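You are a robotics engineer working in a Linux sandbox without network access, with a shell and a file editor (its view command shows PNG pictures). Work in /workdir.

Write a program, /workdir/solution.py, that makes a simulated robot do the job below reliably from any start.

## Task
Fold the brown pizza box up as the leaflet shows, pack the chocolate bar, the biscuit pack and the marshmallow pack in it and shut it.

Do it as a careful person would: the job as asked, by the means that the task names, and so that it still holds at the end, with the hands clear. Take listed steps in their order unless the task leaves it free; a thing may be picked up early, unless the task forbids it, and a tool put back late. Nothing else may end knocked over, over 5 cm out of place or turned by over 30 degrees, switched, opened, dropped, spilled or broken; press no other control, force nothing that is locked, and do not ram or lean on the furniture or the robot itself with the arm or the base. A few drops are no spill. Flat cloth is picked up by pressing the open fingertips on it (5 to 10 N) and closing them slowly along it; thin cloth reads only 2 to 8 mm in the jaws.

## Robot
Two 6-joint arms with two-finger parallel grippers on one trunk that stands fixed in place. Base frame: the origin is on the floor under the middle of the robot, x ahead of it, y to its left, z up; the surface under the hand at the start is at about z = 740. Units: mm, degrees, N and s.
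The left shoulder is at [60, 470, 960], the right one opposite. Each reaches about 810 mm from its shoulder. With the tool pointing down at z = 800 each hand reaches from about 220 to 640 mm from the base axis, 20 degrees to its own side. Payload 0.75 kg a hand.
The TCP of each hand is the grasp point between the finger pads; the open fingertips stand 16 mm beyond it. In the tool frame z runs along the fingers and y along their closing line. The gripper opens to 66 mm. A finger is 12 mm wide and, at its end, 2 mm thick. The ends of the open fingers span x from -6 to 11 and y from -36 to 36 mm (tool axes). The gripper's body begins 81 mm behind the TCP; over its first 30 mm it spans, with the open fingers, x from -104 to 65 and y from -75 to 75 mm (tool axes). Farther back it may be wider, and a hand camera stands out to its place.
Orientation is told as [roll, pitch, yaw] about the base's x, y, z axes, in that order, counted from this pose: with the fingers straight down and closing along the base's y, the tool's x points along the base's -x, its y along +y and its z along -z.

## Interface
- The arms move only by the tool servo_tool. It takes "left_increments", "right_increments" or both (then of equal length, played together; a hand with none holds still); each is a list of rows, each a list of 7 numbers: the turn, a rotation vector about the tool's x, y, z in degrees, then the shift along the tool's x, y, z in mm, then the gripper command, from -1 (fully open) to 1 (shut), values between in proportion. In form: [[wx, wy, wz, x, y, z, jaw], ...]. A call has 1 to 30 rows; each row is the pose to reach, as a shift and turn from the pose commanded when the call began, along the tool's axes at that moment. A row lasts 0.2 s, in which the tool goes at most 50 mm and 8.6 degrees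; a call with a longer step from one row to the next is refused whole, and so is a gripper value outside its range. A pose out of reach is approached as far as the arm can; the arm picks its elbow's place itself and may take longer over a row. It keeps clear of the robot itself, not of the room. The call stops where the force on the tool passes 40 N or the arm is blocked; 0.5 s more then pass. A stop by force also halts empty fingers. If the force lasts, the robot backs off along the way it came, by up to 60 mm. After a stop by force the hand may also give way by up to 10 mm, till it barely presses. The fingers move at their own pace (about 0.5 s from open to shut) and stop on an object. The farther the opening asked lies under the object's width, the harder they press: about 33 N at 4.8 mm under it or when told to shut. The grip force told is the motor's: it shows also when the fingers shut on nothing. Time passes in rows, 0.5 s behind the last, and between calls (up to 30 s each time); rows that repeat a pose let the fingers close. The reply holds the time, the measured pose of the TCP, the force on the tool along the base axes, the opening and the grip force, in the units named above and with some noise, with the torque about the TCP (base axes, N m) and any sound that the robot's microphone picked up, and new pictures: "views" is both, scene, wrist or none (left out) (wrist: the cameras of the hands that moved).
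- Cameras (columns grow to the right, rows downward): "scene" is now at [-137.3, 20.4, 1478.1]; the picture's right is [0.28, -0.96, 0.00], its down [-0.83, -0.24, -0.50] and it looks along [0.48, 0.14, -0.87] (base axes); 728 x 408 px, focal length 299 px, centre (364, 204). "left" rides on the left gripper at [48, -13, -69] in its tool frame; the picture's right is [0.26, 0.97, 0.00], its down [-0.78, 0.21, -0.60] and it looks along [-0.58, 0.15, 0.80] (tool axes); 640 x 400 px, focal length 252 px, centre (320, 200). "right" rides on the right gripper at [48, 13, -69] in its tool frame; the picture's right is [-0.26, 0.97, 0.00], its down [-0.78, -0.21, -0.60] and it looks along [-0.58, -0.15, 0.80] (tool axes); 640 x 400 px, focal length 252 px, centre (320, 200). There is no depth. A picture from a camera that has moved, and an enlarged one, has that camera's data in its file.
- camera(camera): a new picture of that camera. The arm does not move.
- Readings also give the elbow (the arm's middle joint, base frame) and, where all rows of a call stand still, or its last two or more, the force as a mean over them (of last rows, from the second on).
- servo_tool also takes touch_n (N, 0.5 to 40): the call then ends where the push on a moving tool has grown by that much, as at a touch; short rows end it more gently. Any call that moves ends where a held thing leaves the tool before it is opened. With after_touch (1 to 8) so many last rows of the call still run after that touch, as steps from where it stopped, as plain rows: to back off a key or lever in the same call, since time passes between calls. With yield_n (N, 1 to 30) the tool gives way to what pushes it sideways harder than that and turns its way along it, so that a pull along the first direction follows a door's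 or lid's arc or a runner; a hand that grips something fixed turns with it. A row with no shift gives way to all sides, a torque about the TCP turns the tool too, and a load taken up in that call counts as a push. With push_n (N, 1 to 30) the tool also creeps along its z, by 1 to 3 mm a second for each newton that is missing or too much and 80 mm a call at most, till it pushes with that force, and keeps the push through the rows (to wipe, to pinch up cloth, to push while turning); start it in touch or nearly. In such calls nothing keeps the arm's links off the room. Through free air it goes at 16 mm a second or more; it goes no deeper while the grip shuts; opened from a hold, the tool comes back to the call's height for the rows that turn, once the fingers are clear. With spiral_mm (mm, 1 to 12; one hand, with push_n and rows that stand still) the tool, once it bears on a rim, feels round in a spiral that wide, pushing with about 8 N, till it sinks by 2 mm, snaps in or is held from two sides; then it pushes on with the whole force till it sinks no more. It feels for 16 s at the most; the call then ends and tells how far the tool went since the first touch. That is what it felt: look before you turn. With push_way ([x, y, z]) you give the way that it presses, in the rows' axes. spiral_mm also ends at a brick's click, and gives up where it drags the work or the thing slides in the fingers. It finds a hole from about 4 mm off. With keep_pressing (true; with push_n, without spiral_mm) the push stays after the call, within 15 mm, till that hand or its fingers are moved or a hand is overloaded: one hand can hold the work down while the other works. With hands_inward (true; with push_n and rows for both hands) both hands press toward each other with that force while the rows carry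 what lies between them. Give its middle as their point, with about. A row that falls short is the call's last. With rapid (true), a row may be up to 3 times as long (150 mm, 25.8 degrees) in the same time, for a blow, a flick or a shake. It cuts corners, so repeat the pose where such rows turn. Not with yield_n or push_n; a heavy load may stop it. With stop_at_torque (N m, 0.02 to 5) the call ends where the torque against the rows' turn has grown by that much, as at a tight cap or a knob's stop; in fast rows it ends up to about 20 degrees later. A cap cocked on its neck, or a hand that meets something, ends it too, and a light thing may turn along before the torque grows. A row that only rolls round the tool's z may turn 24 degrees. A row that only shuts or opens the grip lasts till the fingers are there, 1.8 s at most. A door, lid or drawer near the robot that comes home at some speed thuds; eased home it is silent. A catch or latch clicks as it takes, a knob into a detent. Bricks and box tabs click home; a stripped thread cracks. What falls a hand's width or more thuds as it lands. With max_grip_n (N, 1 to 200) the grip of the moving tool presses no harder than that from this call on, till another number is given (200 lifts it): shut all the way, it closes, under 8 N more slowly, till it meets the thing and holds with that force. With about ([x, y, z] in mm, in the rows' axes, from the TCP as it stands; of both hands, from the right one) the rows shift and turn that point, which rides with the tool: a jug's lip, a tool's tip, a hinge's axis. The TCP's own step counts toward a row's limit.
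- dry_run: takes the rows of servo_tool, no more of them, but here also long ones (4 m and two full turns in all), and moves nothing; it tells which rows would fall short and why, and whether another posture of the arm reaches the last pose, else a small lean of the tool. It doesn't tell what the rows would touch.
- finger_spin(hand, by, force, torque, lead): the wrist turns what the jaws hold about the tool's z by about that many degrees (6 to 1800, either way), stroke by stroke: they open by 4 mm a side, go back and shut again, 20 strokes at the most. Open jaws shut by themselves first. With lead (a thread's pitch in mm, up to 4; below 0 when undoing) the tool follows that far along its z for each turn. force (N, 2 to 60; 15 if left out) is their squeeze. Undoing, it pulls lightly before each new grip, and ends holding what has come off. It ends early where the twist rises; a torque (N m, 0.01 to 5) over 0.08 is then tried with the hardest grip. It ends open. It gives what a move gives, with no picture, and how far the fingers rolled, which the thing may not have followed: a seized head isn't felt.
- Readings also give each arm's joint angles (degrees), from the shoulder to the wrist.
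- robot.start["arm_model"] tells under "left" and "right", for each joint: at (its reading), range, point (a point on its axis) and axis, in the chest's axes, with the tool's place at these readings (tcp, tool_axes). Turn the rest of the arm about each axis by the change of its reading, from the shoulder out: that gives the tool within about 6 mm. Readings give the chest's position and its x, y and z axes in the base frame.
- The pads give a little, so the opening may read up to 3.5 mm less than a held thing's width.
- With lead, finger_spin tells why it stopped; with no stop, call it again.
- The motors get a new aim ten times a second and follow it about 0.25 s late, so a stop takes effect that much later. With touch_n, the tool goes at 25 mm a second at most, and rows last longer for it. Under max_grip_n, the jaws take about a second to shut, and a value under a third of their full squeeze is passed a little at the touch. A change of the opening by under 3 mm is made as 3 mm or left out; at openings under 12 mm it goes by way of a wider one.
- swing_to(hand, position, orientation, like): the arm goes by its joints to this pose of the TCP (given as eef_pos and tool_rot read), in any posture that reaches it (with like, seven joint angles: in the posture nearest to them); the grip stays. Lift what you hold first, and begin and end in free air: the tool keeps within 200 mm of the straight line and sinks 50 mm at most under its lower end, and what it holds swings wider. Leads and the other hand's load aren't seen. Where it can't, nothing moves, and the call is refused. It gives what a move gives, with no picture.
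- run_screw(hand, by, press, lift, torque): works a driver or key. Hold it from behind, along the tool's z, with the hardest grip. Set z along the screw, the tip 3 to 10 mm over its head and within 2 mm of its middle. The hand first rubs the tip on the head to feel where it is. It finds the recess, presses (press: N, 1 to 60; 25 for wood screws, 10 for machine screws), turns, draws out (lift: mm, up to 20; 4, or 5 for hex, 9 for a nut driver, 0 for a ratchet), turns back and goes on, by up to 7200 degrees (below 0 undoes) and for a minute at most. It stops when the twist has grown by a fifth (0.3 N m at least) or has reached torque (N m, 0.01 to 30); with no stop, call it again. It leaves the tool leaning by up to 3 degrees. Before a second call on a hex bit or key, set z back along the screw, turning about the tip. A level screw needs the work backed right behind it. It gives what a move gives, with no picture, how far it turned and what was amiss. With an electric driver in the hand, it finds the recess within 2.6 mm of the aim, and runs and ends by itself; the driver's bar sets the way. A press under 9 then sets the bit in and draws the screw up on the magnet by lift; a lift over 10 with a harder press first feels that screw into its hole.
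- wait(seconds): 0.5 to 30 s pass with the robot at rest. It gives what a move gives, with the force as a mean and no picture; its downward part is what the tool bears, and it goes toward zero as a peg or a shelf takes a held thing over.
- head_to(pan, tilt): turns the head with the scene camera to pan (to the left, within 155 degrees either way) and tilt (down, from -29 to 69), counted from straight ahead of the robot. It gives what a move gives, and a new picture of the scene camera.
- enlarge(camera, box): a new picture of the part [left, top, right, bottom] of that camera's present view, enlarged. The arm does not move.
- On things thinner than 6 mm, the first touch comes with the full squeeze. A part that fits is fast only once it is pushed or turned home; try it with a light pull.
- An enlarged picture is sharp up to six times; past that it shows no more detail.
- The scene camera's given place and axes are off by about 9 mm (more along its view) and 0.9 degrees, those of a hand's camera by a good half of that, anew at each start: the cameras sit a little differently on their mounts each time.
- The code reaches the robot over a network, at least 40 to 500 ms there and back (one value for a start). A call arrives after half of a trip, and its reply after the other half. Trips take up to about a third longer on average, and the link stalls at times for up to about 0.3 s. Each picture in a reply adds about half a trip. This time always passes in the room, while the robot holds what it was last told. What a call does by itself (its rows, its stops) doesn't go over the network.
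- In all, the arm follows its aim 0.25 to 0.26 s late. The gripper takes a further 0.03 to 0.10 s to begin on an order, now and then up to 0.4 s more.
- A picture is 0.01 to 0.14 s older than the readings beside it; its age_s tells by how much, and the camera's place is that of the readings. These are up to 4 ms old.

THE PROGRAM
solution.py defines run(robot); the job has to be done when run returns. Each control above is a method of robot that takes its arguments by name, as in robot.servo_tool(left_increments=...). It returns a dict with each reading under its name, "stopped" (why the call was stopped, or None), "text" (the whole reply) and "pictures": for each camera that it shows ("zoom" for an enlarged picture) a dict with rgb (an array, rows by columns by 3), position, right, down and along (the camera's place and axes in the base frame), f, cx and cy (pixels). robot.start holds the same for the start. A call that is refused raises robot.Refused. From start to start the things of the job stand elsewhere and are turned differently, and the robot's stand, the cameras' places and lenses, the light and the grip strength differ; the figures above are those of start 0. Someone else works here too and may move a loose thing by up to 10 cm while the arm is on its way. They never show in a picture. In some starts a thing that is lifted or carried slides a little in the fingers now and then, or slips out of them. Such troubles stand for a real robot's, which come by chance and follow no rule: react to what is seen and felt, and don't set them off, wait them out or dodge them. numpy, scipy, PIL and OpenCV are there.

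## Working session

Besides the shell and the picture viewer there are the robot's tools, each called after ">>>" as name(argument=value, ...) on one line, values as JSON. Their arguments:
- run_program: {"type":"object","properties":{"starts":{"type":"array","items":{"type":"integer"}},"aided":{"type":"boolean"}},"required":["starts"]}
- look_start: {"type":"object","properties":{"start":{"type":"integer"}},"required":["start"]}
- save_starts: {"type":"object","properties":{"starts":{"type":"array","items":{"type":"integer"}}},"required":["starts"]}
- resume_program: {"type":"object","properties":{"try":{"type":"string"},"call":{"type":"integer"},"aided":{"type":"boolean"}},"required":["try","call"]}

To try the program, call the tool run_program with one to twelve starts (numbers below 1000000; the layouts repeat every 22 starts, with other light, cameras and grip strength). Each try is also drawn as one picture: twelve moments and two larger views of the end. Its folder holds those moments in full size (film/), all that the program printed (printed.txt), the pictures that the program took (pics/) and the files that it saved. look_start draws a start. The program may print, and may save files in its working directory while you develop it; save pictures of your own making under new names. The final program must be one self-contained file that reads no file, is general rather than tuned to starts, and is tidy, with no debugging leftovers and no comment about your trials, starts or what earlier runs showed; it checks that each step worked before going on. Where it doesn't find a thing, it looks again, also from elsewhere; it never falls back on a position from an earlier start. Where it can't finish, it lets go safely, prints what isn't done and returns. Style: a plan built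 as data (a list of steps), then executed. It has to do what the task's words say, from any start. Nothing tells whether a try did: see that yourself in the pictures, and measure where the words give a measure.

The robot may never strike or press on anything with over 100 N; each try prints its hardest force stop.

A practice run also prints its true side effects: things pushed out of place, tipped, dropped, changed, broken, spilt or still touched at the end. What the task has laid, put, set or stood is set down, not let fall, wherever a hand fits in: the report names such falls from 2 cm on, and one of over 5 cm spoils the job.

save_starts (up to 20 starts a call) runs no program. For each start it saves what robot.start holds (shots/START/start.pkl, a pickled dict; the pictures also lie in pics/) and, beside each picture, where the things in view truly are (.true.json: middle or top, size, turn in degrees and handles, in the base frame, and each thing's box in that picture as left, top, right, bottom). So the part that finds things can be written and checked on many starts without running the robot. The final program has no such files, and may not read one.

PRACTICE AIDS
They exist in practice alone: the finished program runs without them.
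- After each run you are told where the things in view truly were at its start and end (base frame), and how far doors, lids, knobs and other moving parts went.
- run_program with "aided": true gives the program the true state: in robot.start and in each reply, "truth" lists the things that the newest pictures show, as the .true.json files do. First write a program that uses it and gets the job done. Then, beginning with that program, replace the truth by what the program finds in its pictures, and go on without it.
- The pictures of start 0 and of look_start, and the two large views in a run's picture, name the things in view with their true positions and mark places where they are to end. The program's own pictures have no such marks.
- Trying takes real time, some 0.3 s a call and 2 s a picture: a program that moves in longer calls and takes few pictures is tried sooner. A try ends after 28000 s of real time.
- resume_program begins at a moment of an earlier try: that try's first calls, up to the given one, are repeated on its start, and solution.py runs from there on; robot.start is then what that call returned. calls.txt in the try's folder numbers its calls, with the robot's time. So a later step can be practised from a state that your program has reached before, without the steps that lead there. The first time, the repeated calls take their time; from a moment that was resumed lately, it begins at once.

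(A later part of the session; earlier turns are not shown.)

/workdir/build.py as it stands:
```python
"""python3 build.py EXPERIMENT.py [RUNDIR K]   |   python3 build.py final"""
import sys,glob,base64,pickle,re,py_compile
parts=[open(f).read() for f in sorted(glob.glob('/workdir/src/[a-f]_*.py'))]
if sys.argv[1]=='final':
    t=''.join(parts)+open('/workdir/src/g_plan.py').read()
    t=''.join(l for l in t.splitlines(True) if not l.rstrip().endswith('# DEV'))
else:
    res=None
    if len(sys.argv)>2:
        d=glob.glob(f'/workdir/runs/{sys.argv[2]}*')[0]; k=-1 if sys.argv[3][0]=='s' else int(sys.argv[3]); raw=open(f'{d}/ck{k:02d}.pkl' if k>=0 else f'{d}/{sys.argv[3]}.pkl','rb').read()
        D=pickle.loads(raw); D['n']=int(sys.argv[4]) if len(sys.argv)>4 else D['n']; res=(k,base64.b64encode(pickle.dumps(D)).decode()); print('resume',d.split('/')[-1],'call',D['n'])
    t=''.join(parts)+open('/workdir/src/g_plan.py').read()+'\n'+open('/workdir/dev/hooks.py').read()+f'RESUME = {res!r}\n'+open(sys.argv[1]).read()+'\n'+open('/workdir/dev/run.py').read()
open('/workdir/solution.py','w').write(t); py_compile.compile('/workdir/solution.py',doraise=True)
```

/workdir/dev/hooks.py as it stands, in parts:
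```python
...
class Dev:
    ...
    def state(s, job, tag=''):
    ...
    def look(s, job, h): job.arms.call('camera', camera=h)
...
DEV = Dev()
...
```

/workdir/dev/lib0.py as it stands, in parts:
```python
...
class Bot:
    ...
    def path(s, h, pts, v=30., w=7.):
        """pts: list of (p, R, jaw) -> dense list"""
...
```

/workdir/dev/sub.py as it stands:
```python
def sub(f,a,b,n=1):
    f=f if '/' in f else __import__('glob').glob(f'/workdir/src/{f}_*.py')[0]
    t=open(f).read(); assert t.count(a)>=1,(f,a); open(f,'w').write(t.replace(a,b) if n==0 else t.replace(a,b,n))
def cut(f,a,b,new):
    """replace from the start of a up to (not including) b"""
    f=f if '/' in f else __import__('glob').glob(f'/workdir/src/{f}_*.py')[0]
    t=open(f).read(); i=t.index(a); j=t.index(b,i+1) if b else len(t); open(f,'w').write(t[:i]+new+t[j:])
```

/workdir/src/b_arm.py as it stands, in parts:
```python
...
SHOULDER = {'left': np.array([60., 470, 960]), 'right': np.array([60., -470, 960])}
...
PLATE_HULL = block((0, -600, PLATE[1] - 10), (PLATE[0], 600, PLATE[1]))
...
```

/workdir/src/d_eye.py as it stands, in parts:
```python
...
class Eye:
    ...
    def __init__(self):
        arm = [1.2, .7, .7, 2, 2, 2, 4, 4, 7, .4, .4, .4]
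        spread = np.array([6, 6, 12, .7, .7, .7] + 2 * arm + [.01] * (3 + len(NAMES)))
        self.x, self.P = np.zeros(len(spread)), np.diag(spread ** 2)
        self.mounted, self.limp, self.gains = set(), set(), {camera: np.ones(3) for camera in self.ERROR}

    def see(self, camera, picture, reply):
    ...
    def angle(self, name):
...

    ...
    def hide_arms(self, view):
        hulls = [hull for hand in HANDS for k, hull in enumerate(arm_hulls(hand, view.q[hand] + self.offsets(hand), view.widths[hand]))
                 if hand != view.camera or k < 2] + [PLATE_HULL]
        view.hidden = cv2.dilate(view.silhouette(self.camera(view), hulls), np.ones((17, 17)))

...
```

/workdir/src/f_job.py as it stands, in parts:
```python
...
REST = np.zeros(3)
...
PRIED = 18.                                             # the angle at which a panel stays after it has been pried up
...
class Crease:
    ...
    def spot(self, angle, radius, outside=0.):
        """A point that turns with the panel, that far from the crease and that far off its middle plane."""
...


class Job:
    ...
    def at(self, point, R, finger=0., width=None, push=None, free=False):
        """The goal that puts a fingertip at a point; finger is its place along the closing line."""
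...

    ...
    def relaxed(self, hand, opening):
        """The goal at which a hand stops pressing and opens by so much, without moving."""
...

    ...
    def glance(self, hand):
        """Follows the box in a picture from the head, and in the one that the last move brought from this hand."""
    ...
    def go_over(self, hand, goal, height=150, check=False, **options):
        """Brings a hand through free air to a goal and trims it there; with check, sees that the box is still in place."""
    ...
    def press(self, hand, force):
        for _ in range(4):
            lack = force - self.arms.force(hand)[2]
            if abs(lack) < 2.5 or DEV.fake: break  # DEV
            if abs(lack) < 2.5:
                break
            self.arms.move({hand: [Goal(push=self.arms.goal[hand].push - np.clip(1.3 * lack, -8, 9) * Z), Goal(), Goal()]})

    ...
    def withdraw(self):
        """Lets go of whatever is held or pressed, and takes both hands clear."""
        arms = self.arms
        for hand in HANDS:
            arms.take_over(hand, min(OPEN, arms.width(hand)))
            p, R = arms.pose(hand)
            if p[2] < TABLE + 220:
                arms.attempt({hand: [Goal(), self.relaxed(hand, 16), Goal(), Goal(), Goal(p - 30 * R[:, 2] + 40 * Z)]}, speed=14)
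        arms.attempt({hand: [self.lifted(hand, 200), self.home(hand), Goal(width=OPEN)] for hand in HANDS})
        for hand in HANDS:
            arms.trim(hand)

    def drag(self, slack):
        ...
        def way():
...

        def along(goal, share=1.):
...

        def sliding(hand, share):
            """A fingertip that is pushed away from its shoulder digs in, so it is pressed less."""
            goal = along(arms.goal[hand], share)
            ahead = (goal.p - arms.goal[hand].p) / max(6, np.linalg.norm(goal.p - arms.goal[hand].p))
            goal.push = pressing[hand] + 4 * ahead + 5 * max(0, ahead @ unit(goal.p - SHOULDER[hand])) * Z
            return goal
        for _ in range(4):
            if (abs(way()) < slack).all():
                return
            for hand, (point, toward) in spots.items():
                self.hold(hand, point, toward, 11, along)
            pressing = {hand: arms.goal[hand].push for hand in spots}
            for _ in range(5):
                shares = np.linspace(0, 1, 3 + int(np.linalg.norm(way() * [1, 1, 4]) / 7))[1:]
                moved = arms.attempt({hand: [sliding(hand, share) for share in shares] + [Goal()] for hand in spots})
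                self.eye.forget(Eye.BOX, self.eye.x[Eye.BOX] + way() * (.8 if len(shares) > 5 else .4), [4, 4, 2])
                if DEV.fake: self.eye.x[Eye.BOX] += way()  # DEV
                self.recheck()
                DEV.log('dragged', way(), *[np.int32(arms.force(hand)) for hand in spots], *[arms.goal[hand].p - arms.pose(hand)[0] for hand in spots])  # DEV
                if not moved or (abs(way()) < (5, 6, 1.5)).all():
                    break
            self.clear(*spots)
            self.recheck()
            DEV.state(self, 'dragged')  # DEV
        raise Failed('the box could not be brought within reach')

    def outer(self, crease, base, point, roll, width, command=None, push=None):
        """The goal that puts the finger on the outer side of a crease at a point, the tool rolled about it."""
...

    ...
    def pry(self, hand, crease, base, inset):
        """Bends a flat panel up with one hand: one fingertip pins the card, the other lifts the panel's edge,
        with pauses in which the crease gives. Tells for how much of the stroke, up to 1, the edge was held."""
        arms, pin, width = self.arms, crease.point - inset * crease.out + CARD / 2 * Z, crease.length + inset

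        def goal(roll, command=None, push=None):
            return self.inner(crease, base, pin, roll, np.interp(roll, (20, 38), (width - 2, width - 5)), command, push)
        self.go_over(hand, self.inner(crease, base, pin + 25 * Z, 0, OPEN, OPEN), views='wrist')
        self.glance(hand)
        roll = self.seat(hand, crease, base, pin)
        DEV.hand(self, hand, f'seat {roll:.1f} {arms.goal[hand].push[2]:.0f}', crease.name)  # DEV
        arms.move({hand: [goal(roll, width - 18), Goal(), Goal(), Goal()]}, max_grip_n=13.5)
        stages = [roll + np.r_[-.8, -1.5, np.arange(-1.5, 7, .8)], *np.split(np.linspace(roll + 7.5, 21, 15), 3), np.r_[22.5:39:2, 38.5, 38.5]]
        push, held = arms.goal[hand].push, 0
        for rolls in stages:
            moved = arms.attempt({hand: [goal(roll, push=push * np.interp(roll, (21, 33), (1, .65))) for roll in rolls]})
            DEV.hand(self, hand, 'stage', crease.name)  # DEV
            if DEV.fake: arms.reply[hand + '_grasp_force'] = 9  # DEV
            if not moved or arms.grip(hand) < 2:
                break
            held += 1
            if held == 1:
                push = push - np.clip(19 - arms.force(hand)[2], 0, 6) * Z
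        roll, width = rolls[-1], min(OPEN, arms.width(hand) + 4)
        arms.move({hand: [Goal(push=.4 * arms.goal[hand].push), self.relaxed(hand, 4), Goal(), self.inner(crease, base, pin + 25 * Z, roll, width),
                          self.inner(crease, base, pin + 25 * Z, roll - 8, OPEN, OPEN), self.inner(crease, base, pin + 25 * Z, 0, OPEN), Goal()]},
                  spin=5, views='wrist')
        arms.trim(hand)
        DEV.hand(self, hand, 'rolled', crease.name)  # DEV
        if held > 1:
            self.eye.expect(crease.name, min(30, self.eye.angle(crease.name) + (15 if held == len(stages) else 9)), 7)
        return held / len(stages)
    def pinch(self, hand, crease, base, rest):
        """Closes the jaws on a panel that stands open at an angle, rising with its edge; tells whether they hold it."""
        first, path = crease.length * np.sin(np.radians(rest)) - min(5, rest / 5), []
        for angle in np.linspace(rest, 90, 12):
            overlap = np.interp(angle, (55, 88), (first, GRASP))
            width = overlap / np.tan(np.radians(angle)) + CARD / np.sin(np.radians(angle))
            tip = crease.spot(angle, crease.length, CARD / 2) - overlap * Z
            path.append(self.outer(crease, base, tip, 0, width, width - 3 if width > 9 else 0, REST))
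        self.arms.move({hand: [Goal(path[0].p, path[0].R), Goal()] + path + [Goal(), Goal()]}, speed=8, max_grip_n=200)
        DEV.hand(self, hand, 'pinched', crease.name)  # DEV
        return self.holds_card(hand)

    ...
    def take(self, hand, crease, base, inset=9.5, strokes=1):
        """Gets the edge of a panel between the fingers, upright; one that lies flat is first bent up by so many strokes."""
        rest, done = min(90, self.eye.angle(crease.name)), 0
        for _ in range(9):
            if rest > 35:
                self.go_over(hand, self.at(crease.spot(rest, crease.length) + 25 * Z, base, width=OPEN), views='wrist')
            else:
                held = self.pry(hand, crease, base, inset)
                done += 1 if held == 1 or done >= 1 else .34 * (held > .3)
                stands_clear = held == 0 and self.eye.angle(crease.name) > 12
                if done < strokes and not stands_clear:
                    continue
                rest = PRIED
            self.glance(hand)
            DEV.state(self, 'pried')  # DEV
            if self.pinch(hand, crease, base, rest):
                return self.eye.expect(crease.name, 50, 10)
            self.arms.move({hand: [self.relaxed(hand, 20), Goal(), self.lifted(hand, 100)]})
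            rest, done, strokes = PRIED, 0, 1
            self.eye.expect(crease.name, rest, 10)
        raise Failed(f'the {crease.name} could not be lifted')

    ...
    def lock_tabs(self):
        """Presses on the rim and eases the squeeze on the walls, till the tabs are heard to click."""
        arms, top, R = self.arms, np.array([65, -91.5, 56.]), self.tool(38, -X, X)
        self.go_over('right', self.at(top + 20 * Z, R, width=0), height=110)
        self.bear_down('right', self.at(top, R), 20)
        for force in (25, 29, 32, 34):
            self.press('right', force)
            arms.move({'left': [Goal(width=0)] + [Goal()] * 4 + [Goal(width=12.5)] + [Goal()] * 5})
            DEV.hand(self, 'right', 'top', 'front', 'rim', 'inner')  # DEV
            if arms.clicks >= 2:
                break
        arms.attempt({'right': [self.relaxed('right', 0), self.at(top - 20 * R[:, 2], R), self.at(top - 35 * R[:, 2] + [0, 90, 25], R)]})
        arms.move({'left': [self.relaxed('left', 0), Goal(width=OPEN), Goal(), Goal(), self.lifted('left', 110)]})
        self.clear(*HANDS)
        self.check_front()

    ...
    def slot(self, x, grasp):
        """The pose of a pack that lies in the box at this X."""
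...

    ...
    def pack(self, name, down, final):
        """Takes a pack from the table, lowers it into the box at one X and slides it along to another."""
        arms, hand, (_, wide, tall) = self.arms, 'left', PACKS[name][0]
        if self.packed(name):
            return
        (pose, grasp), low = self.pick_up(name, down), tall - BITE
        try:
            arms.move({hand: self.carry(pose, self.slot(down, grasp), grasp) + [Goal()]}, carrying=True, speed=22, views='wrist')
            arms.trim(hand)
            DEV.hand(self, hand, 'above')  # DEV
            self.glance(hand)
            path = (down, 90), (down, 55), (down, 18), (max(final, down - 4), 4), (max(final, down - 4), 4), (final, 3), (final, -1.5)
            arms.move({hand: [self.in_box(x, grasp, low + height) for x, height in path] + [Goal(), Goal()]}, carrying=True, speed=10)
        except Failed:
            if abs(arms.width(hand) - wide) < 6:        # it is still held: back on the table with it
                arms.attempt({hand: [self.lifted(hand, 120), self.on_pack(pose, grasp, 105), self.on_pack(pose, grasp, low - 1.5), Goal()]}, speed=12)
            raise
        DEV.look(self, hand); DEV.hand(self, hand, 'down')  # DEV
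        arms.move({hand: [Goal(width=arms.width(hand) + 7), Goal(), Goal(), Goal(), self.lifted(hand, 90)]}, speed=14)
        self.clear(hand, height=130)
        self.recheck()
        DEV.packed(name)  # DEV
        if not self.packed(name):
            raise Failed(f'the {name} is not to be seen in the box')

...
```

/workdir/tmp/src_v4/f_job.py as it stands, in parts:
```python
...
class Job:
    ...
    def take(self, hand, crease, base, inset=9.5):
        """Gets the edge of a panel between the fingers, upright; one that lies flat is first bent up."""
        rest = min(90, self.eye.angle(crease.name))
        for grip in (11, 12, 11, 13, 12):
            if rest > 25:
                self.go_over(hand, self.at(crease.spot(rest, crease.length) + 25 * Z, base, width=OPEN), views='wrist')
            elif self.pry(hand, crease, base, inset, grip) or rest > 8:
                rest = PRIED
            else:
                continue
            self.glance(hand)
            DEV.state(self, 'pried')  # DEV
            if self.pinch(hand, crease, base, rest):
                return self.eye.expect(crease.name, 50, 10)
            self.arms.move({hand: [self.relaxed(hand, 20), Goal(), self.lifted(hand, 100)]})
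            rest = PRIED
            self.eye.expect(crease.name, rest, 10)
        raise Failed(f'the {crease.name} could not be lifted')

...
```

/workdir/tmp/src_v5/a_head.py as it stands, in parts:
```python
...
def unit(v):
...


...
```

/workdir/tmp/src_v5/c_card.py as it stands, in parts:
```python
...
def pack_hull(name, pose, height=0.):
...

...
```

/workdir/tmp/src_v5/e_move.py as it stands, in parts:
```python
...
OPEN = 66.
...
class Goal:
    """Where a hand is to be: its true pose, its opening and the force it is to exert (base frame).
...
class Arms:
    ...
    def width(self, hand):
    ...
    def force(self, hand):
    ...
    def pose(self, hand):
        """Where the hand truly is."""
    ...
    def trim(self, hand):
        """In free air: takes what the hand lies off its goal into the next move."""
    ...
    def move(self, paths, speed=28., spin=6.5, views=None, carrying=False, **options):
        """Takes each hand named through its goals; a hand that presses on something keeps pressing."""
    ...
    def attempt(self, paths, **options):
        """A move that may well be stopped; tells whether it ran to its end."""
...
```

```bash
cd /workdir && cat > tmp/e.py <<'E'
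import sys; sys.path.insert(0,'dev')
from sub import *
# drag
cut('f','''        def sliding(hand, share):''','''        for _ in range(4):
            if (abs(way()) < slack)''','''        def sliding(hand, share, first):
            """A fingertip that is pushed away from its shoulder digs in, so it is pressed less."""
            goal = along(arms.goal[hand], share)
            ahead = (goal.p - arms.goal[hand].p) / max(6, np.linalg.norm(goal.p - arms.goal[hand].p))
            push = pressing[hand] + 4 * ahead + 5 * max(0, ahead @ unit(goal.p - SHOULDER[hand])) * Z
            return Goal(goal.p, goal.R if first else None, push=push)
''')
sub('f','''            for _ in range(5):
                shares''','''            for stroke in range(5):
                shares''')
sub('f',"sliding(hand, share) for share","sliding(hand, share, stroke == 0) for share")
sub('f','''                if not moved or (abs(way()) < (5, 6, 1.5)).all():
                    break
''','''                if not moved or (abs(way()) < (5, 6, 1.5)).all():
                    break
                for hand in spots:                      # a hand that sticks is pressed less
                    lag = np.linalg.norm(arms.goal[hand].p - arms.pose(hand)[0])
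                    pressing[hand] = pressing[hand] + Z * (lag > 12) * np.clip(arms.force(hand)[2] - 7, 0, 4)
''')
# pry
sub('f','''            if held == 1:
                push = push - np.clip(19 - arms.force(hand)[2], 0, 6) * Z
''','''            push = push + Z * (np.clip(arms.force(hand)[2] - 27, 0, 12) - (held == 1) * np.clip(19 - arms.force(hand)[2], 0, 6))
''')
# pinch
sub('f','''        first, path = crease.length * np.sin(np.radians(rest)) - min(5, rest / 5), []
''','''        first, path, opening = crease.length * np.sin(np.radians(rest)) - min(5, rest / 5), [], None
''')
sub('f','''            path.append(self.outer(crease, base, tip, 0, width, width - 3 if width > 9 else 0, REST))
        self.arms.move({hand: [Goal(path[0].p, path[0].R), Goal()] + path + [Goal(), Goal()]}, speed=8, max_grip_n=200)
''','''            path.append(self.outer(crease, base, tip, 0, width, opening, REST))
            opening = width - 3 if width > 9 else 0     # a row late, as the jaws answer sooner than the arm
        self.arms.move({hand: path[:1] + [Goal()] + path + [Goal(width=0), Goal()]}, speed=8, max_grip_n=200)
''')
cut('f','''        rest, done = min(90, self.eye.angle(crease.name)), 0
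''','''            self.glance(hand)
            DEV.state(self, 'pried')''','''        rest = min(90, self.eye.angle(crease.name))
        for _ in range(4):
            if rest > 35:
                self.go_over(hand, self.at(crease.spot(rest, crease.length) + 25 * Z, base, width=OPEN), views='wrist')
            else:
                rest, done = PRIED, 0
                for _ in range(strokes + 2):
                    held = self.pry(hand, crease, base, inset)
                    done += 1 if held == 1 or done >= 1 else .34 * (held > .3)
                    if done >= strokes:
                        break
''')
sub('f',"rest, done, strokes = PRIED, 0, 1","rest, strokes = PRIED, 1")
# withdraw
sub('f','''                arms.attempt({hand: [Goal(), self.relaxed(hand, 16), Goal(), Goal(), Goal(p - 30 * R[:, 2] + 40 * Z)]}, speed=14)
''','''                wide = Goal(p + 6 * Z, width=OPEN if arms.width(hand) > .8 else None)
                arms.attempt({hand: [Goal(), self.relaxed(hand, 16), Goal(), wide, Goal(), Goal(), Goal(p - 30 * R[:, 2] + 40 * Z)]}, speed=14)
''')
# lock tabs
sub('f','''        self.go_over('right', self.at(top + 20 * Z, R, width=0), height=110)
''','''        near, beside = self.at(top - 20 * R[:, 2], R), self.at(top - 35 * R[:, 2] + [0, 90, 15], R, width=0)
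        self.go_over('right', beside, height=100)
        arms.move({'right': [near, Goal()]}, speed=16)
        arms.trim('right')
''')
sub('f',"self.at(top - 20 * R[:, 2], R), self.at(top - 35 * R[:, 2] + [0, 90, 25], R)]})","near, beside]})")
# carried pack
sub('d',"self.mounted, self.limp, self.gains = set(), set(), {camera: np.ones(3) for camera in self.ERROR}","self.mounted, self.limp, self.gains = set(), set(), {camera: np.ones(3) for camera in self.ERROR}\n        self.carried = []")
sub('d',"+ [PLATE_HULL]","+ [PLATE_HULL] + self.carried")
sub('f','''            DEV.hand(self, hand, 'above')  # DEV
            self.glance(hand)
''','''            DEV.hand(self, hand, 'above')  # DEV
            self.eye.carried = [pack_hull(name, self.slot(down, grasp), 105 - low)]
            self.glance(hand)
''')
sub('f','''            raise
        DEV.look(self, hand); DEV.hand(self, hand, 'down')''','''            raise
        finally:
            self.eye.carried = []
        DEV.look(self, hand); DEV.hand(self, hand, 'down')''')
E
python3 tmp/e.py; ./S 080 "gauge.*wing|ck13" 200 | grep -oE "^#.*|gauge.*|[lr]w [0-9~/]*" | tr '\n' ' '| sed 's/#/\n#/g'; echo; cat dev/fake2.py
```

```text
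# 080_start38 gauge left wing 96.2 0.13 97.5 94.5 gauge right wing 97.1 0.13 97.1 98.6 gauge left wing 91.0 0.13 96.8 91.2 rw 98~1/98 lw 92~1/91 
# 080_start40 gauge left wing 100.5 0.15 101.1 99.5 gauge right wing 96.1 0.15 97.0 97.9 gauge left wing 99.1 0.15 101.5 99.4 rw 97~3/98 lw 99~1/99 
# 080_start43 gauge left wing 96.3 0.13 97.5 94.8 gauge right wing 96.9 0.14 97.0 98.1 gauge left wing 94.8 0.13 96.8 94.6 rw 98~1/98 lw 95~0/95 
# 080_start45 gauge left wing 103.0 0.15 103.3 102.5 gauge right wing 96.8 0.15 97.0 98.4 gauge left wing 101.9 0.15 104.9 102.2 rw 98~1/98 lw 103~0/102 
# 080_start49 gauge left wing 93.9 0.13 95.5 91.9 gauge right wing 96.3 0.14 97.1 97.7 gauge left wing 91.0 0.13 94.7 91.1 rw 97~3/98 
# 080_start50 
# 080_start56 
# 080_start57 gauge left wing 94.8 0.14 96.3 93.1 gauge right wing 97.0 0.15 97.1 98.5 gauge left wing 92.9 0.14 95.5 92.4 rw 98~3/98 lw 93~1/92 
# 080_start61 gauge left wing 100.1 0.13 100.8 98.7 gauge right wing 96.8 0.13 97.1 98.1 gauge left wing 92.0 0.12 101.1 92.1 rw 97~3/98 lw 93~1/92 
# 080_start64 gauge left wing 100.0 0.15 100.7 99.4 gauge right wing 89.8 0.15 97.1 91.2 gauge right wing 97.0 0.15 97.1 98.5 gauge left wing 91.3 0.14 101.1 92.0 rw 99~1/98 lw 92~1/92 
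"""kinematics-only stand-in: python3 dev/fake2.py START..  (reach, step size, clearance, python errors of solution.py)"""
import sys,os,pickle,json,numpy as np
D_=f'/workdir/tmp/f{os.environ.get("K",0)}'; os.makedirs(D_,exist_ok=True); os.chdir(D_); sys.path.insert(0,'/workdir/dev'); import body
from scipy.spatial.transform import Rotation as Rot
from scipy.spatial import cKDTree
class Fake:
    class Refused(Exception): pass
    def __init__(s,n,G):
        s.worst={}; s.G=G; s.start=pickle.load(open(f'/workdir/shots/{n}/start.pkl','rb')); d={}
        for c in ['scene','left','right']:
            for x in json.load(open(f'/workdir/shots/{n}/pics/000_{c}.true.json'))['things']: d[x['name']]=x
        s.things=d; b=d['brown pizza box']; s.fake_box=eval(os.environ['BOX']) if 'BOX' in os.environ else [*b['centre'][:2],b['yaw']%360]
        s.st=dict(s.start,left_grasp_force=10,right_grasp_force=10); s.n=0; s.w={'left':66,'right':66}; s.P={h:G['read_pose'](s.st,h) for h in s.w}; s.rows=0; s.pics=0; s.msgs=[]
    def resume(s,job):
        for h in s.w: s.P[h]=job.arms.sent[h]=(job.arms.goal[h].p,job.arms.goal[h].R); s.w[h]=job.arms.goal[h].width
        job.eye.x[:30]=0
    def chk(s,h,p,R):
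        G=s.G; q=G['joints_of'](h,p,R); D=np.linalg.norm(p-199.8*R[:,2]-G['SHOULDER'][h]); bad=[]
        k=getattr(G['DEV'],'step',0); m=max((min(603-D,(70-q[1]-78.8)*3),h[0]+'f'),(q[4]*2,h[0]+'p'),((175-abs(q[3]))/2,h[0]+'r'),((175-abs(q[5]))/2,h[0]+'6'),key=lambda v:-v[0]); s.worst[k]=min(s.worst.get(k,(999,)),m)
        if D>592: bad.append(f'far{D:.0f}')
        if q[4]<8 or q[4]>125: bad.append('pitch')
        if q[1]+78.8>67: bad.append(f'sh{q[1]+78.8:.0f}')
        if abs(q[3])>170 or abs(q[5])>172: bad.append(f'roll{q[3]:.0f},{q[4]:.0f},{q[5]:.0f}')
        p0,R0=s.P[h]
        if np.linalg.norm(p-p0)>49.5 or np.linalg.norm(G['turn_of'](R@R0.T))>8.55: bad.append('STEP')
        o=G['OTHER'][h]; A=body.cloud(h,p,R,s.w[h])
        if np.linalg.norm(p-s.P[o][0])<400:
            d=body.clearance(A,body.cloud(o,*s.P[o],s.w[o]))
            if d<15: bad.append(f'hands{d:.0f}'); os.environ.get('V') and print(s.n,h,round(d),p.round(),R[:,0].round(1),s.P[o][0].round(),s.P[o][1][:,0].round(1))
        if A[0][:,2].min()<745: bad.append(f'table{A[0][:,2].min():.0f}')
        Q=np.vstack(A); s.worst[k]=min(s.worst[k],(np.maximum(Q[:,0]-170,Q[:,2]-880).min(),h[0]+'P'))
        if ((Q[:,0]<178)&(Q[:,2]<895)).any(): bad.append('plate')
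        s.P[h]=(p,R); s.st[h+'_eef_pos']=list(p); s.st[h+'_tool_rot']=list(Rot.from_matrix(R@G['DOWN']).as_euler('xyz',degrees=True)); s.st[h+'_grip_width']=s.w[h]
        return f'{s.n}{h[0]}:{",".join(bad)}' if bad else None
    def out(s):
        r=dict(s.st); r['pictures']=dict(s.start['pictures']); r['pictures']['zoom']=r['pictures']['scene']; return r
    def servo_tool(s,**k):
        s.n+=1; s.n=s.G['DEV'].n+1; P=dict(s.P); ms={}; s.pics+=bool(k.get('views'))
        n=len(k.get('left_increments') or k['right_increments']); s.rows+=n
        for i in range(n):
            for h in ('left','right'):
                if h+'_increments' in k:
                    r=k[h+'_increments'][i]; p,R=P[h]; s.w[h]=max(2,33*(1-r[6])); m=s.chk(h,p+R@r[3:6],R@Rot.from_rotvec(np.radians(r[:3])).as_matrix())
                    if m: ms.setdefault(h,[]).append(m)
        for m in ms.values(): s.msgs.append(m[len(m)//2])
        return s.out()
    def __getattr__(s,name):
        def f(**k): s.n+=1; s.pics+=1; return s.out()
        return f
for n in (sys.argv[1:] if sys.argv[1]!='all' else range(22)):
    G={'__name__':'x'}; exec(compile(open('/workdir/solution.py').read(),'solution.py','exec'),G)
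    f=Fake(int(n),G); G['run'](f); os.environ.get('W') and (print(' '.join(f'{k}:{v[0]:.0f}{v[1]}' for k,v in f.worst.items() if v[0]<25)) or sys.exit()); print('start',n,'calls',f.n,'pics',f.pics,'s',f.rows//5,' '.join(f.msgs[:14]),len(f.msgs) or '')
```

```bash
cd /workdir && python3 build.py dev/all.py && (for k in 0 1 2 3; do K=$k python3 dev/fake2.py $(seq $k 4 21) > tmp/fk$k.txt 2>&1 & done; wait; cat tmp/fk?.txt | cut -c1-220)
```

```text
start 0 calls 466 pics 160 s 755  
start 4 calls 465 pics 160 s 755  
start 8 calls 476 pics 166 s 776 398l:far594 400l:far593 403l:far595 420l:pitch 422l:pitch 5
start 12 calls 468 pics 163 s 762  
start 16 calls 463 pics 160 s 753 1r:far599 1
start 20 calls 464 pics 160 s 754  
start 1 calls 464 pics 160 s 753 1r:far596 1
start 5 calls 464 pics 160 s 754  
start 9 calls 464 pics 160 s 755 1r:far598 1
start 13 calls 463 pics 160 s 751 1r:far592 1
start 17 calls 463 pics 160 s 751  
start 21 calls 469 pics 163 s 764  
start 2 calls 463 pics 160 s 754  
start 6 calls 464 pics 160 s 754 1r:far595 1
start 10 calls 463 pics 160 s 748  
start 14 calls 463 pics 160 s 751  
start 18 calls 464 pics 160 s 753  
start 3 calls 463 pics 160 s 754  
start 7 calls 463 pics 160 s 748 391l:far594 393l:far593 396l:far595 3
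start 11 calls 463 pics 160 s 751 1r:far592 1
start 15 calls 469 pics 163 s 764  
start 19 calls 464 pics 160 s 754  
```

>>> run_program(starts=[56,50,64,45,66,46,73,37,41,35,60,62], aided=true)

```text
start 56: the program ran to its end; ended at 1505 s after 618 calls; force stops 0; side effects: none; picture: runs/084_start56/film.png
truly, at the start (base frame, mm): brown pizza box middle [370.0, -39.0, 741.0], turned -173.0 degrees; chocolate bar middle [311.0, 282.0, 748.0], turned -68.0 degrees; brown pizza box inside top [370.0, -40.0, 743.0], turned -173.0 degrees; biscuit pack middle [531.0, 270.0, 751.0], turned 97.0 degrees; marshmallow pack middle [622.0, 261.0, 751.0], turned -104.0 degrees; brown pizza box right side middle [254.0, -54.0, 741.0], turned to -0.0 degrees (shut 90.0, open 0.0); brown pizza box back wall middle [385.0, -160.0, 741.0], turned to -0.0 degrees (shut 90.0, open 0.0); brown pizza box left side middle [486.0, -24.0, 741.0], turned to 0.0 degrees (shut 90.0, open 0.0); brown pizza box front wall middle [354.0, 83.0, 741.0], turned to -0.0 degrees (shut 90.0, open 0.0); brown pizza box right back ear middle [269.0, -174.0, 741.0], turned to 0.0 degrees (shut 90.0, open 0.0); brown pizza box wall top middle [350.0, 111.0, 741.0], turned to -0.0 degrees (shut 90.0, open 0.0); brown pizza box left back ear middle [501.0, -145.0, 741.0], turned to 0.0 degrees (shut 90.0, open 0.0); brown pizza box right front ear middle [238.0, 68.0, 741.0], turned to -0.0 degrees (shut 90.0, open 0.0); brown pizza box left front ear middle [470.0, 98.0, 741.0], turned to -0.0 degrees (shut 90.0, open 0.0); brown pizza box inner wall middle [347.0, 139.0, 741.0], turned to 0.0 degrees (shut 90.0, open 0.0); brown pizza box lid middle [400.0, -276.0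, 741.0], turned to -0.0 degrees (shut 90.0, open 0.0)
truly, at the end (base frame, mm): brown pizza box middle [431.0, -36.0, 741.0], turned -178.0 degrees; brown pizza box right back ear middle [371.0, -131.0, 767.0], turned to 89.4 degrees (shut 90.0, open 0.0); brown pizza box wall top middle [429.0, 58.0, 793.0], turned to 84.5 degrees (shut 90.0, open 0.0); brown pizza box back wall middle [434.0, -134.0, 767.0], turned to 87.6 degrees (shut 90.0, open 0.0); brown pizza box front wall middle [429.0, 61.0, 767.0], turned to 89.5 degrees (shut 90.0, open 0.0); brown pizza box inner wall middle [429.0, 54.0, 768.0], turned to 94.6 degrees (shut 90.0, open 0.0); brown pizza box lid flap middle [429.0, 49.0, 770.0], turned to 87.0 degrees (shut 90.0, open 0.0)
truly, parts that move: brown pizza box right side turns from 90 (shut) to 0 (open) degrees: -0 at the start, -0 to 160.6 on the way, 89.4 at the end; brown pizza box back wall turns from 90 (shut) to 0 (open) degrees: -0 at the start, -2.4 to 90.5 on the way, 87.6 at the end; brown pizza box left side turns from 90 (shut) to 0 (open) degrees: 0 at the start, 0 to 160.5 on the way, 90 at the end; brown pizza box front wall turns from 90 (shut) to 0 (open) degrees: -0 at the start, -0.1 to 90.6 on the way, 89.5 at the end; brown pizza box right back ear turns from 90 (shut) to 0 (open) degrees: 0 at the start, -72.7 to 150.9 on the way, 89.4 at the end; brown pizza box wall top turns from 90 (shut) to 0 (open) degrees: -0 at the start, -1.2 to 85.9 on the way, 84.5 at the end; brown pizza box left back ear turns from 90 (shut) to 0 (open) degrees: 0 at the start, -71.8 to 152.9 on the way, 89.5 at the end; brown pizza box right front ear turns from 90 (shut) to 0 (open) degrees: -0 at the start, -72.3 to 148.6 on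 the way, 89.6 at the end
stand the left side up: a move ended early: right hand out of reach, approached as far as the arm can: row 8 (row 8: joint 4 at its end (1 is at the shoulder); short by 6.0 mm and 1.0 degrees)
fold the right wing: the right wing has slipped from the fingers
pack the chocolate bar: the chocolate bar is no longer where it was

start 50: the program ran to its end; ended at 1271 s after 537 calls; force stops 0; side effects: none; picture: runs/084_start50/film.png
truly, at the start (base frame, mm): brown pizza box middle [389.0, -4.0, 741.0], turned 165.0 degrees; chocolate bar middle [344.0, 293.0, 748.0], turned 112.0 degrees; brown pizza box inside top [388.0, -6.0, 743.0], turned 165.0 degrees; biscuit pack middle [452.0, 337.0, 751.0], turned -85.0 degrees; marshmallow pack middle [551.0, 293.0, 751.0], turned 95.0 degrees; brown pizza box right side middle [276.0, 27.0, 741.0], turned to -0.0 degrees (shut 90.0, open 0.0); brown pizza box right back ear middle [244.0, -91.0, 741.0], turned to 0.0 degrees (shut 90.0, open 0.0); brown pizza box back wall middle [357.0, -122.0, 741.0], turned to -0.0 degrees (shut 90.0, open 0.0); brown pizza box right front ear middle [308.0, 145.0, 741.0], turned to -0.0 degrees (shut 90.0, open 0.0); brown pizza box front wall middle [421.0, 114.0, 741.0], turned to -0.0 degrees (shut 90.0, open 0.0); brown pizza box right lid wing middle [222.0, -210.0, 741.0], turned to 0.0 degrees (shut 90.0, open 0.0); brown pizza box lid middle [326.0, -235.0, 741.0], turned to -0.0 degrees (shut 90.0, open 0.0); brown pizza box left side middle [502.0, -35.0, 741.0], turned to 0.0 degrees (shut 90.0, open 0.0); brown pizza box wall top middle [428.0, 142.0, 741.0], turned to -0.0 degrees (shut 90.0, open 0.0); brown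 pizza box left back ear middle [470.0, -152.0, 741.0], turned to 0.0 degrees (shut 90.0, open 0.0); brown pizza box inner wall middle [436.0, 169.0, 741.0], turned to 0.0 degrees (shut 90.0, open 0.0)
truly, at the end (base frame, mm): brown pizza box middle [433.0, -38.0, 741.0], turned 179.0 degrees; brown pizza box wall top middle [435.0, 55.0, 793.0], turned to 84.8 degrees (shut 90.0, open 0.0); brown pizza box back wall middle [431.0, -136.0, 767.0], turned to 87.6 degrees (shut 90.0, open 0.0); brown pizza box front wall middle [435.0, 59.0, 767.0], turned to 89.5 degrees (shut 90.0, open 0.0); brown pizza box inner wall middle [435.0, 51.0, 768.0], turned to 94.3 degrees (shut 90.0, open 0.0); brown pizza box lid flap middle [435.0, 47.0, 771.0], turned to 87.0 degrees (shut 90.0, open 0.0)
truly, parts that move: brown pizza box right side turns from 90 (shut) to 0 (open) degrees: -0 at the start, -0 to 161.7 on the way, 89.4 at the end; brown pizza box right back ear turns from 90 (shut) to 0 (open) degrees: 0 at the start, -76.2 to 151 on the way, 89.4 at the end; brown pizza box back wall turns from 90 (shut) to 0 (open) degrees: -0 at the start, -2.3 to 90.5 on the way, 87.6 at the end; brown pizza box right front ear turns from 90 (shut) to 0 (open) degrees: -0 at the start, -75.8 to 148.4 on the way, 89.6 at the end; brown pizza box front wall turns from 90 (shut) to 0 (open) degrees: -0 at the start, -0.1 to 90.6 on the way, 89.5 at the end; brown pizza box right lid wing turns from 90 (shut) to 0 (open) degrees: 0 at the start, 0 to 164 on the way, 97 at the end; brown pizza box lid turns from 90 (shut) to 0 (open) degrees: -0 at the start, -2.8 to 92.7 on the way, 92.7 at the end; brown pizza box left side turns from 90 (shut) to 0 (open) degrees: 0 at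 the start, 0 to 152 on the way, 89.5 at the end

start 64: the program ran to its end; ended at 1560 s after 743 calls; force stops 0; side effects: none; picture: runs/084_start64/film.png
truly, at the start (base frame, mm): brown pizza box middle [461.0, 6.0, 741.0], turned 160.0 degrees; chocolate bar middle [343.0, 273.0, 748.0], turned -79.0 degrees; brown pizza box inside top [460.0, 4.0, 743.0], turned 160.0 degrees; biscuit pack middle [470.0, 279.0, 751.0], turned -135.0 degrees; marshmallow pack middle [623.0, 298.0, 751.0], turned -165.0 degrees; brown pizza box right front ear middle [392.0, 161.0, 741.0], turned to -0.0 degrees (shut 90.0, open 0.0); brown pizza box right back ear middle [309.0, -69.0, 741.0], turned to 0.0 degrees (shut 90.0, open 0.0); brown pizza box right side middle [351.0, 46.0, 741.0], turned to -0.0 degrees (shut 90.0, open 0.0); brown pizza box inner wall middle [522.0, 175.0, 741.0], turned to 0.0 degrees (shut 90.0, open 0.0); brown pizza box wall top middle [512.0, 148.0, 741.0], turned to 0.0 degrees (shut 90.0, open 0.0); brown pizza box front wall middle [502.0, 121.0, 741.0], turned to -0.0 degrees (shut 90.0, open 0.0); brown pizza box back wall middle [419.0, -109.0, 741.0], turned to -0.0 degrees (shut 90.0, open 0.0); brown pizza box right lid wing middle [278.0, -186.0, 741.0], turned to 0.0 degrees (shut 90.0, open 0.0); brown pizza box lid middle [379.0, -219.0, 741.0], turned to -0.0 degrees (shut 90.0, open 0.0); brown pizza box left back ear middle [529.0, -148.0, 741.0], turned to 0.0 degrees (shut 90.0, open 0.0); brown pizza box left front ear middle [612.0, 81.0, 741.0], turned to -0.0 degrees (shut 90.0, open 0.0)
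truly, at the end (base frame, mm): brown pizza box middle [424.0, -37.0, 741.0], turned 179.0 degrees; brown pizza box wall top middle [426.0, 56.0, 793.0], turned to 86.2 degrees (shut 90.0, open 0.0); brown pizza box back wall middle [423.0, -135.0, 767.0], turned to 87.5 degrees (shut 90.0, open 0.0); brown pizza box front wall middle [426.0, 60.0, 767.0], turned to 89.4 degrees (shut 90.0, open 0.0); brown pizza box inner wall middle [426.0, 52.0, 768.0], turned to 92.9 degrees (shut 90.0, open 0.0); brown pizza box lid flap middle [426.0, 48.0, 771.0], turned to 87.1 degrees (shut 90.0, open 0.0)
truly, parts that move: brown pizza box right front ear turns from 90 (shut) to 0 (open) degrees: -0 at the start, -74.6 to 149.4 on the way, 89.6 at the end; brown pizza box right back ear turns from 90 (shut) to 0 (open) degrees: 0 at the start, -75 to 153.5 on the way, 89.5 at the end; brown pizza box right side turns from 90 (shut) to 0 (open) degrees: -0 at the start, -0 to 161.4 on the way, 89.9 at the end; brown pizza box inner wall turns from 90 (shut) to 0 (open) degrees: 0 at the start, 0 to 122.3 on the way, 92.9 at the end; brown pizza box wall top turns from 90 (shut) to 0 (open) degrees: 0 at the start, -0.3 to 87.6 on the way, 86.2 at the end; brown pizza box front wall turns from 90 (shut) to 0 (open) degrees: -0 at the start, -0.1 to 90.6 on the way, 89.4 at the end; brown pizza box back wall turns from 90 (shut) to 0 (open) degrees: -0 at the start, -2.3 to 90.5 on the way, 87.5 at the end; brown pizza box right lid wing turns from 90 (shut) to 0 (open) degrees: 0 at the start, 0 to 163.7 on the way, 96.6 at the end
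stand the left side up: the left side could not be lifted

start 45: the program ran to its end; ended at 1371 s after 543 calls; force stops 0; side effects: none; picture: runs/084_start45/film.png
truly, at the start (base frame, mm): brown pizza box middle [362.0, -20.0, 741.0], turned -177.0 degrees; chocolate bar middle [323.0, 336.0, 748.0], turned 59.0 degrees; brown pizza box inside top [362.0, -21.0, 743.0], turned -177.0 degrees; biscuit pack middle [520.0, 216.0, 751.0], turned 3.0 degrees; marshmallow pack middle [592.0, 326.0, 751.0], turned 46.0 degrees; brown pizza box right side middle [245.0, -25.0, 741.0], turned to 0.0 degrees (shut 90.0, open 0.0); brown pizza box right front ear middle [240.0, 97.0, 741.0], turned to -0.0 degrees (shut 90.0, open 0.0); brown pizza box front wall middle [357.0, 102.0, 741.0], turned to -0.0 degrees (shut 90.0, open 0.0); brown pizza box right back ear middle [251.0, -147.0, 741.0], turned to 0.0 degrees (shut 90.0, open 0.0); brown pizza box inner wall middle [354.0, 160.0, 741.0], turned to 0.0 degrees (shut 90.0, open 0.0); brown pizza box back wall middle [368.0, -142.0, 741.0], turned to -0.0 degrees (shut 90.0, open 0.0); brown pizza box wall top middle [355.0, 131.0, 741.0], turned to 0.0 degrees (shut 90.0, open 0.0); brown pizza box left side middle [479.0, -15.0, 741.0], turned to 0.0 degrees (shut 90.0, open 0.0); brown pizza box left front ear middle [473.0, 108.0, 741.0], turned to -0.0 degrees (shut 90.0, open 0.0); brown pizza box left back ear middle [484.0, -136.0, 741.0], turned to 0.0 degrees (shut 90.0, open 0.0); brown pizza box right lid wing middle [266.0, -267.0, 741.0], turned to 0.0 degrees (shut 90.0, open 0.0)
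truly, at the end (base frame, mm): brown pizza box middle [425.0, -47.0, 741.0], turned 179.0 degrees; brown pizza box wall top middle [427.0, 47.0, 793.0], turned to 84.7 degrees (shut 90.0, open 0.0); brown pizza box back wall middle [423.0, -144.0, 767.0], turned to 87.5 degrees (shut 90.0, open 0.0); brown pizza box front wall middle [427.0, 50.0, 767.0], turned to 89.5 degrees (shut 90.0, open 0.0); brown pizza box inner wall middle [427.0, 43.0, 768.0], turned to 94.4 degrees (shut 90.0, open 0.0); brown pizza box lid flap middle [427.0, 39.0, 772.0], turned to 87.3 degrees (shut 90.0, open 0.0)
truly, parts that move: brown pizza box right side turns from 90 (shut) to 0 (open) degrees: 0 at the start, 0 to 160.6 on the way, 90.1 at the end; brown pizza box right front ear turns from 90 (shut) to 0 (open) degrees: -0 at the start, -72.6 to 149 on the way, 89.6 at the end; brown pizza box front wall turns from 90 (shut) to 0 (open) degrees: -0 at the start, -0.1 to 90.7 on the way, 89.5 at the end; brown pizza box right back ear turns from 90 (shut) to 0 (open) degrees: 0 at the start, -72.9 to 152.2 on the way, 89.5 at the end; brown pizza box inner wall turns from 90 (shut) to 0 (open) degrees: 0 at the start, 0 to 128.6 on the way, 94.4 at the end; brown pizza box back wall turns from 90 (shut) to 0 (open) degrees: -0 at the start, -2.5 to 90.5 on the way, 87.5 at the end; brown pizza box wall top turns from 90 (shut) to 0 (open) degrees: 0 at the start, -1.3 to 86 on the way, 84.7 at the end; brown pizza box left side turns from 90 (shut) to 0 (open) degrees: 0 at the start, 0 to 152.4 on the way, 90.4 at the end

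start 66: the program ran to its end; ended at 1270 s after 589 calls; force stops 0; side effects: none; picture: runs/084_start66/film.png
truly, at the start (base frame, mm): brown pizza box middle [374.0, -32.0, 741.0], turned 157.0 degrees; chocolate bar middle [315.0, 269.0, 748.0], turned -56.0 degrees; brown pizza box inside top [373.0, -34.0, 743.0], turned 157.0 degrees; biscuit pack middle [423.0, 298.0, 751.0], turned -69.0 degrees; marshmallow pack middle [528.0, 349.0, 751.0], turned 77.0 degrees; brown pizza box right side middle [266.0, 13.0, 741.0], turned to -0.0 degrees (shut 90.0, open 0.0); brown pizza box right back ear middle [219.0, -99.0, 741.0], turned to 0.0 degrees (shut 90.0, open 0.0); brown pizza box back wall middle [326.0, -145.0, 741.0], turned to -0.0 degrees (shut 90.0, open 0.0); brown pizza box right front ear middle [314.0, 126.0, 741.0], turned to -0.0 degrees (shut 90.0, open 0.0); brown pizza box front wall middle [422.0, 80.0, 741.0], turned to -0.0 degrees (shut 90.0, open 0.0); brown pizza box wall top middle [433.0, 107.0, 741.0], turned to 0.0 degrees (shut 90.0, open 0.0); brown pizza box left side middle [482.0, -78.0, 741.0], turned to 0.0 degrees (shut 90.0, open 0.0); brown pizza box right lid wing middle [181.0, -214.0, 741.0], turned to 0.0 degrees (shut 90.0, open 0.0); brown pizza box left back ear middle [434.0, -190.0, 741.0], turned to 0.0 degrees (shut 90.0, open 0.0); brown pizza box inner wall middle [444.0, 133.0, 741.0], turned to 0.0 degrees (shut 90.0, open 0.0); brown pizza box lid middle [281.0, -253.0, 741.0], turned to -0.0 degrees (shut 90.0, open 0.0)
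truly, at the end (base frame, mm): brown pizza box middle [430.0, -35.0, 741.0], turned 179.0 degrees; brown pizza box wall top middle [433.0, 58.0, 793.0], turned to 84.5 degrees (shut 90.0, open 0.0); brown pizza box back wall middle [428.0, -133.0, 767.0], turned to 87.5 degrees (shut 90.0, open 0.0); brown pizza box front wall middle [433.0, 62.0, 767.0], turned to 89.5 degrees (shut 90.0, open 0.0); brown pizza box inner wall middle [433.0, 54.0, 768.0], turned to 94.7 degrees (shut 90.0, open 0.0); brown pizza box lid flap middle [432.0, 50.0, 772.0], turned to 87.4 degrees (shut 90.0, open 0.0)
truly, parts that move: brown pizza box right side turns from 90 (shut) to 0 (open) degrees: -0 at the start, -0 to 159.7 on the way, 89.3 at the end; brown pizza box right back ear turns from 90 (shut) to 0 (open) degrees: 0 at the start, -68.7 to 152.5 on the way, 89.4 at the end; brown pizza box back wall turns from 90 (shut) to 0 (open) degrees: -0 at the start, -2.3 to 90.5 on the way, 87.5 at the end; brown pizza box right front ear turns from 90 (shut) to 0 (open) degrees: -0 at the start, -68.5 to 150.7 on the way, 89.6 at the end; brown pizza box front wall turns from 90 (shut) to 0 (open) degrees: -0 at the start, -0.1 to 90.6 on the way, 89.5 at the end; brown pizza box wall top turns from 90 (shut) to 0 (open) degrees: 0 at the start, -1 to 85.7 on the way, 84.5 at the end; brown pizza box left side turns from 90 (shut) to 0 (open) degrees: 0 at the start, 0 to 161.7 on the way, 89.6 at the end; brown pizza box right lid wing turns from 90 (shut) to 0 (open) degrees: 0 at the start, 0 to 164.1 on the way, 96.6 at the end

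start 46: the program ran to its end; ended at 1456 s after 544 calls; force stops 0; side effects: none; picture: runs/084_start46/film.png
truly, at the start (base frame, mm): brown pizza box middle [416.0, -28.0, 741.0], turned 167.0 degrees; chocolate bar middle [250.0, 296.0, 748.0], turned -74.0 degrees; brown pizza box inside top [416.0, -29.0, 743.0], turned 167.0 degrees; biscuit pack middle [335.0, 285.0, 751.0], turned -102.0 degrees; marshmallow pack middle [497.0, 266.0, 751.0], turned -69.0 degrees; brown pizza box right side middle [302.0, -2.0, 741.0], turned to -0.0 degrees (shut 90.0, open 0.0); brown pizza box right back ear middle [275.0, -121.0, 741.0], turned to 0.0 degrees (shut 90.0, open 0.0); brown pizza box back wall middle [389.0, -147.0, 741.0], turned to -0.0 degrees (shut 90.0, open 0.0); brown pizza box right front ear middle [329.0, 118.0, 741.0], turned to -0.0 degrees (shut 90.0, open 0.0); brown pizza box inner wall middle [456.0, 148.0, 741.0], turned to 0.0 degrees (shut 90.0, open 0.0); brown pizza box front wall middle [443.0, 92.0, 741.0], turned to -0.0 degrees (shut 90.0, open 0.0); brown pizza box left side middle [531.0, -53.0, 741.0], turned to 0.0 degrees (shut 90.0, open 0.0); brown pizza box wall top middle [450.0, 120.0, 741.0], turned to 0.0 degrees (shut 90.0, open 0.0); brown pizza box left back ear middle [504.0, -172.0, 741.0], turned to 0.0 degrees (shut 90.0, open 0.0); brown pizza box right lid wing middle [258.0, -241.0, 741.0], turned to 0.0 degrees (shut 90.0, open 0.0); brown pizza box lid middle [364.0, -261.0, 741.0], turned to -0.0 degrees (shut 90.0, open 0.0)
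truly, at the end (base frame, mm): brown pizza box middle [469.0, 37.0, 741.0], turned -180.0 degrees; chocolate bar middle [522.0, 30.0, 751.0], turned 91.0 degrees; brown pizza box inside top [469.0, 35.0, 743.0], turned -180.0 degrees; biscuit pack middle [479.0, 35.0, 754.0], turned -90.0 degrees; marshmallow pack middle [425.0, 33.0, 754.0], turned -90.0 degrees; brown pizza box lid flap middle [470.0, -175.0, 956.0], turned to 52.9 degrees (shut 90.0, open 0.0); brown pizza box right lid wing middle [385.0, -125.0, 869.0], turned to 97.5 degrees (shut 90.0, open 0.0); brown pizza box lid middle [470.0, -141.0, 857.0], turned to 19.6 degrees (shut 90.0, open 0.0); brown pizza box right front ear middle [406.0, 130.0, 767.0], turned to 89.6 degrees (shut 90.0, open 0.0); brown pizza box wall top middle [469.0, 130.0, 793.0], turned to 80.4 degrees (shut 90.0, open 0.0); brown pizza box front wall middle [469.0, 134.0, 767.0], turned to 89.5 degrees (shut 90.0, open 0.0); brown pizza box inner wall middle [469.0, 127.0, 769.0], turned to 98.7 degrees (shut 90.0, open 0.0); brown pizza box left lid wing middle [560.0, -124.0, 869.0], turned to 79.5 degrees (shut 90.0, open 0.0); brown pizza box right side middle [377.0, 37.0, 767.0], turned to 89.2 degrees (shut 90.0, open 0.0); brown pizza box right back ear middle [406.0, -58.0, 767.0], turned to 86.1 degrees (shut 90.0, open 0.0)
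truly, parts that move: brown pizza box right side turns from 90 (shut) to 0 (open) degrees: -0 at the start, -0 to 160.6 on the way, 89.2 at the end; brown pizza box right back ear turns from 90 (shut) to 0 (open) degrees: 0 at the start, -72.9 to 152 on the way, 86.1 at the end; brown pizza box back wall turns from 90 (shut) to 0 (open) degrees: -0 at the start, -2.2 to 90.9 on the way, 88 at the end; brown pizza box right front ear turns from 90 (shut) to 0 (open) degrees: -0 at the start, -72.4 to 148.8 on the way, 89.6 at the end; brown pizza box inner wall turns from 90 (shut) to 0 (open) degrees: 0 at the start, -0.1 to 121.7 on the way, 98.7 at the end; brown pizza box front wall turns from 90 (shut) to 0 (open) degrees: -0 at the start, -0.1 to 90.6 on the way, 89.5 at the end; brown pizza box left side turns from 90 (shut) to 0 (open) degrees: 0 at the start, 0 to 159.1 on the way, 88.6 at the end; brown pizza box wall top turns from 90 (shut) to 0 (open) degrees: 0 at the start, -1.2 to 87.6 on the way, 80.4 at the end
shut the lid and tuck its flap in: the lid has not come over
shut the lid and tuck its flap in: the lid has not come over
shut the lid and tuck its flap in: the lid has not come over

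start 73: the program ran to its end; ended at 1393 s after 556 calls; force stops 0; side effects: none; picture: runs/084_start73/film.png
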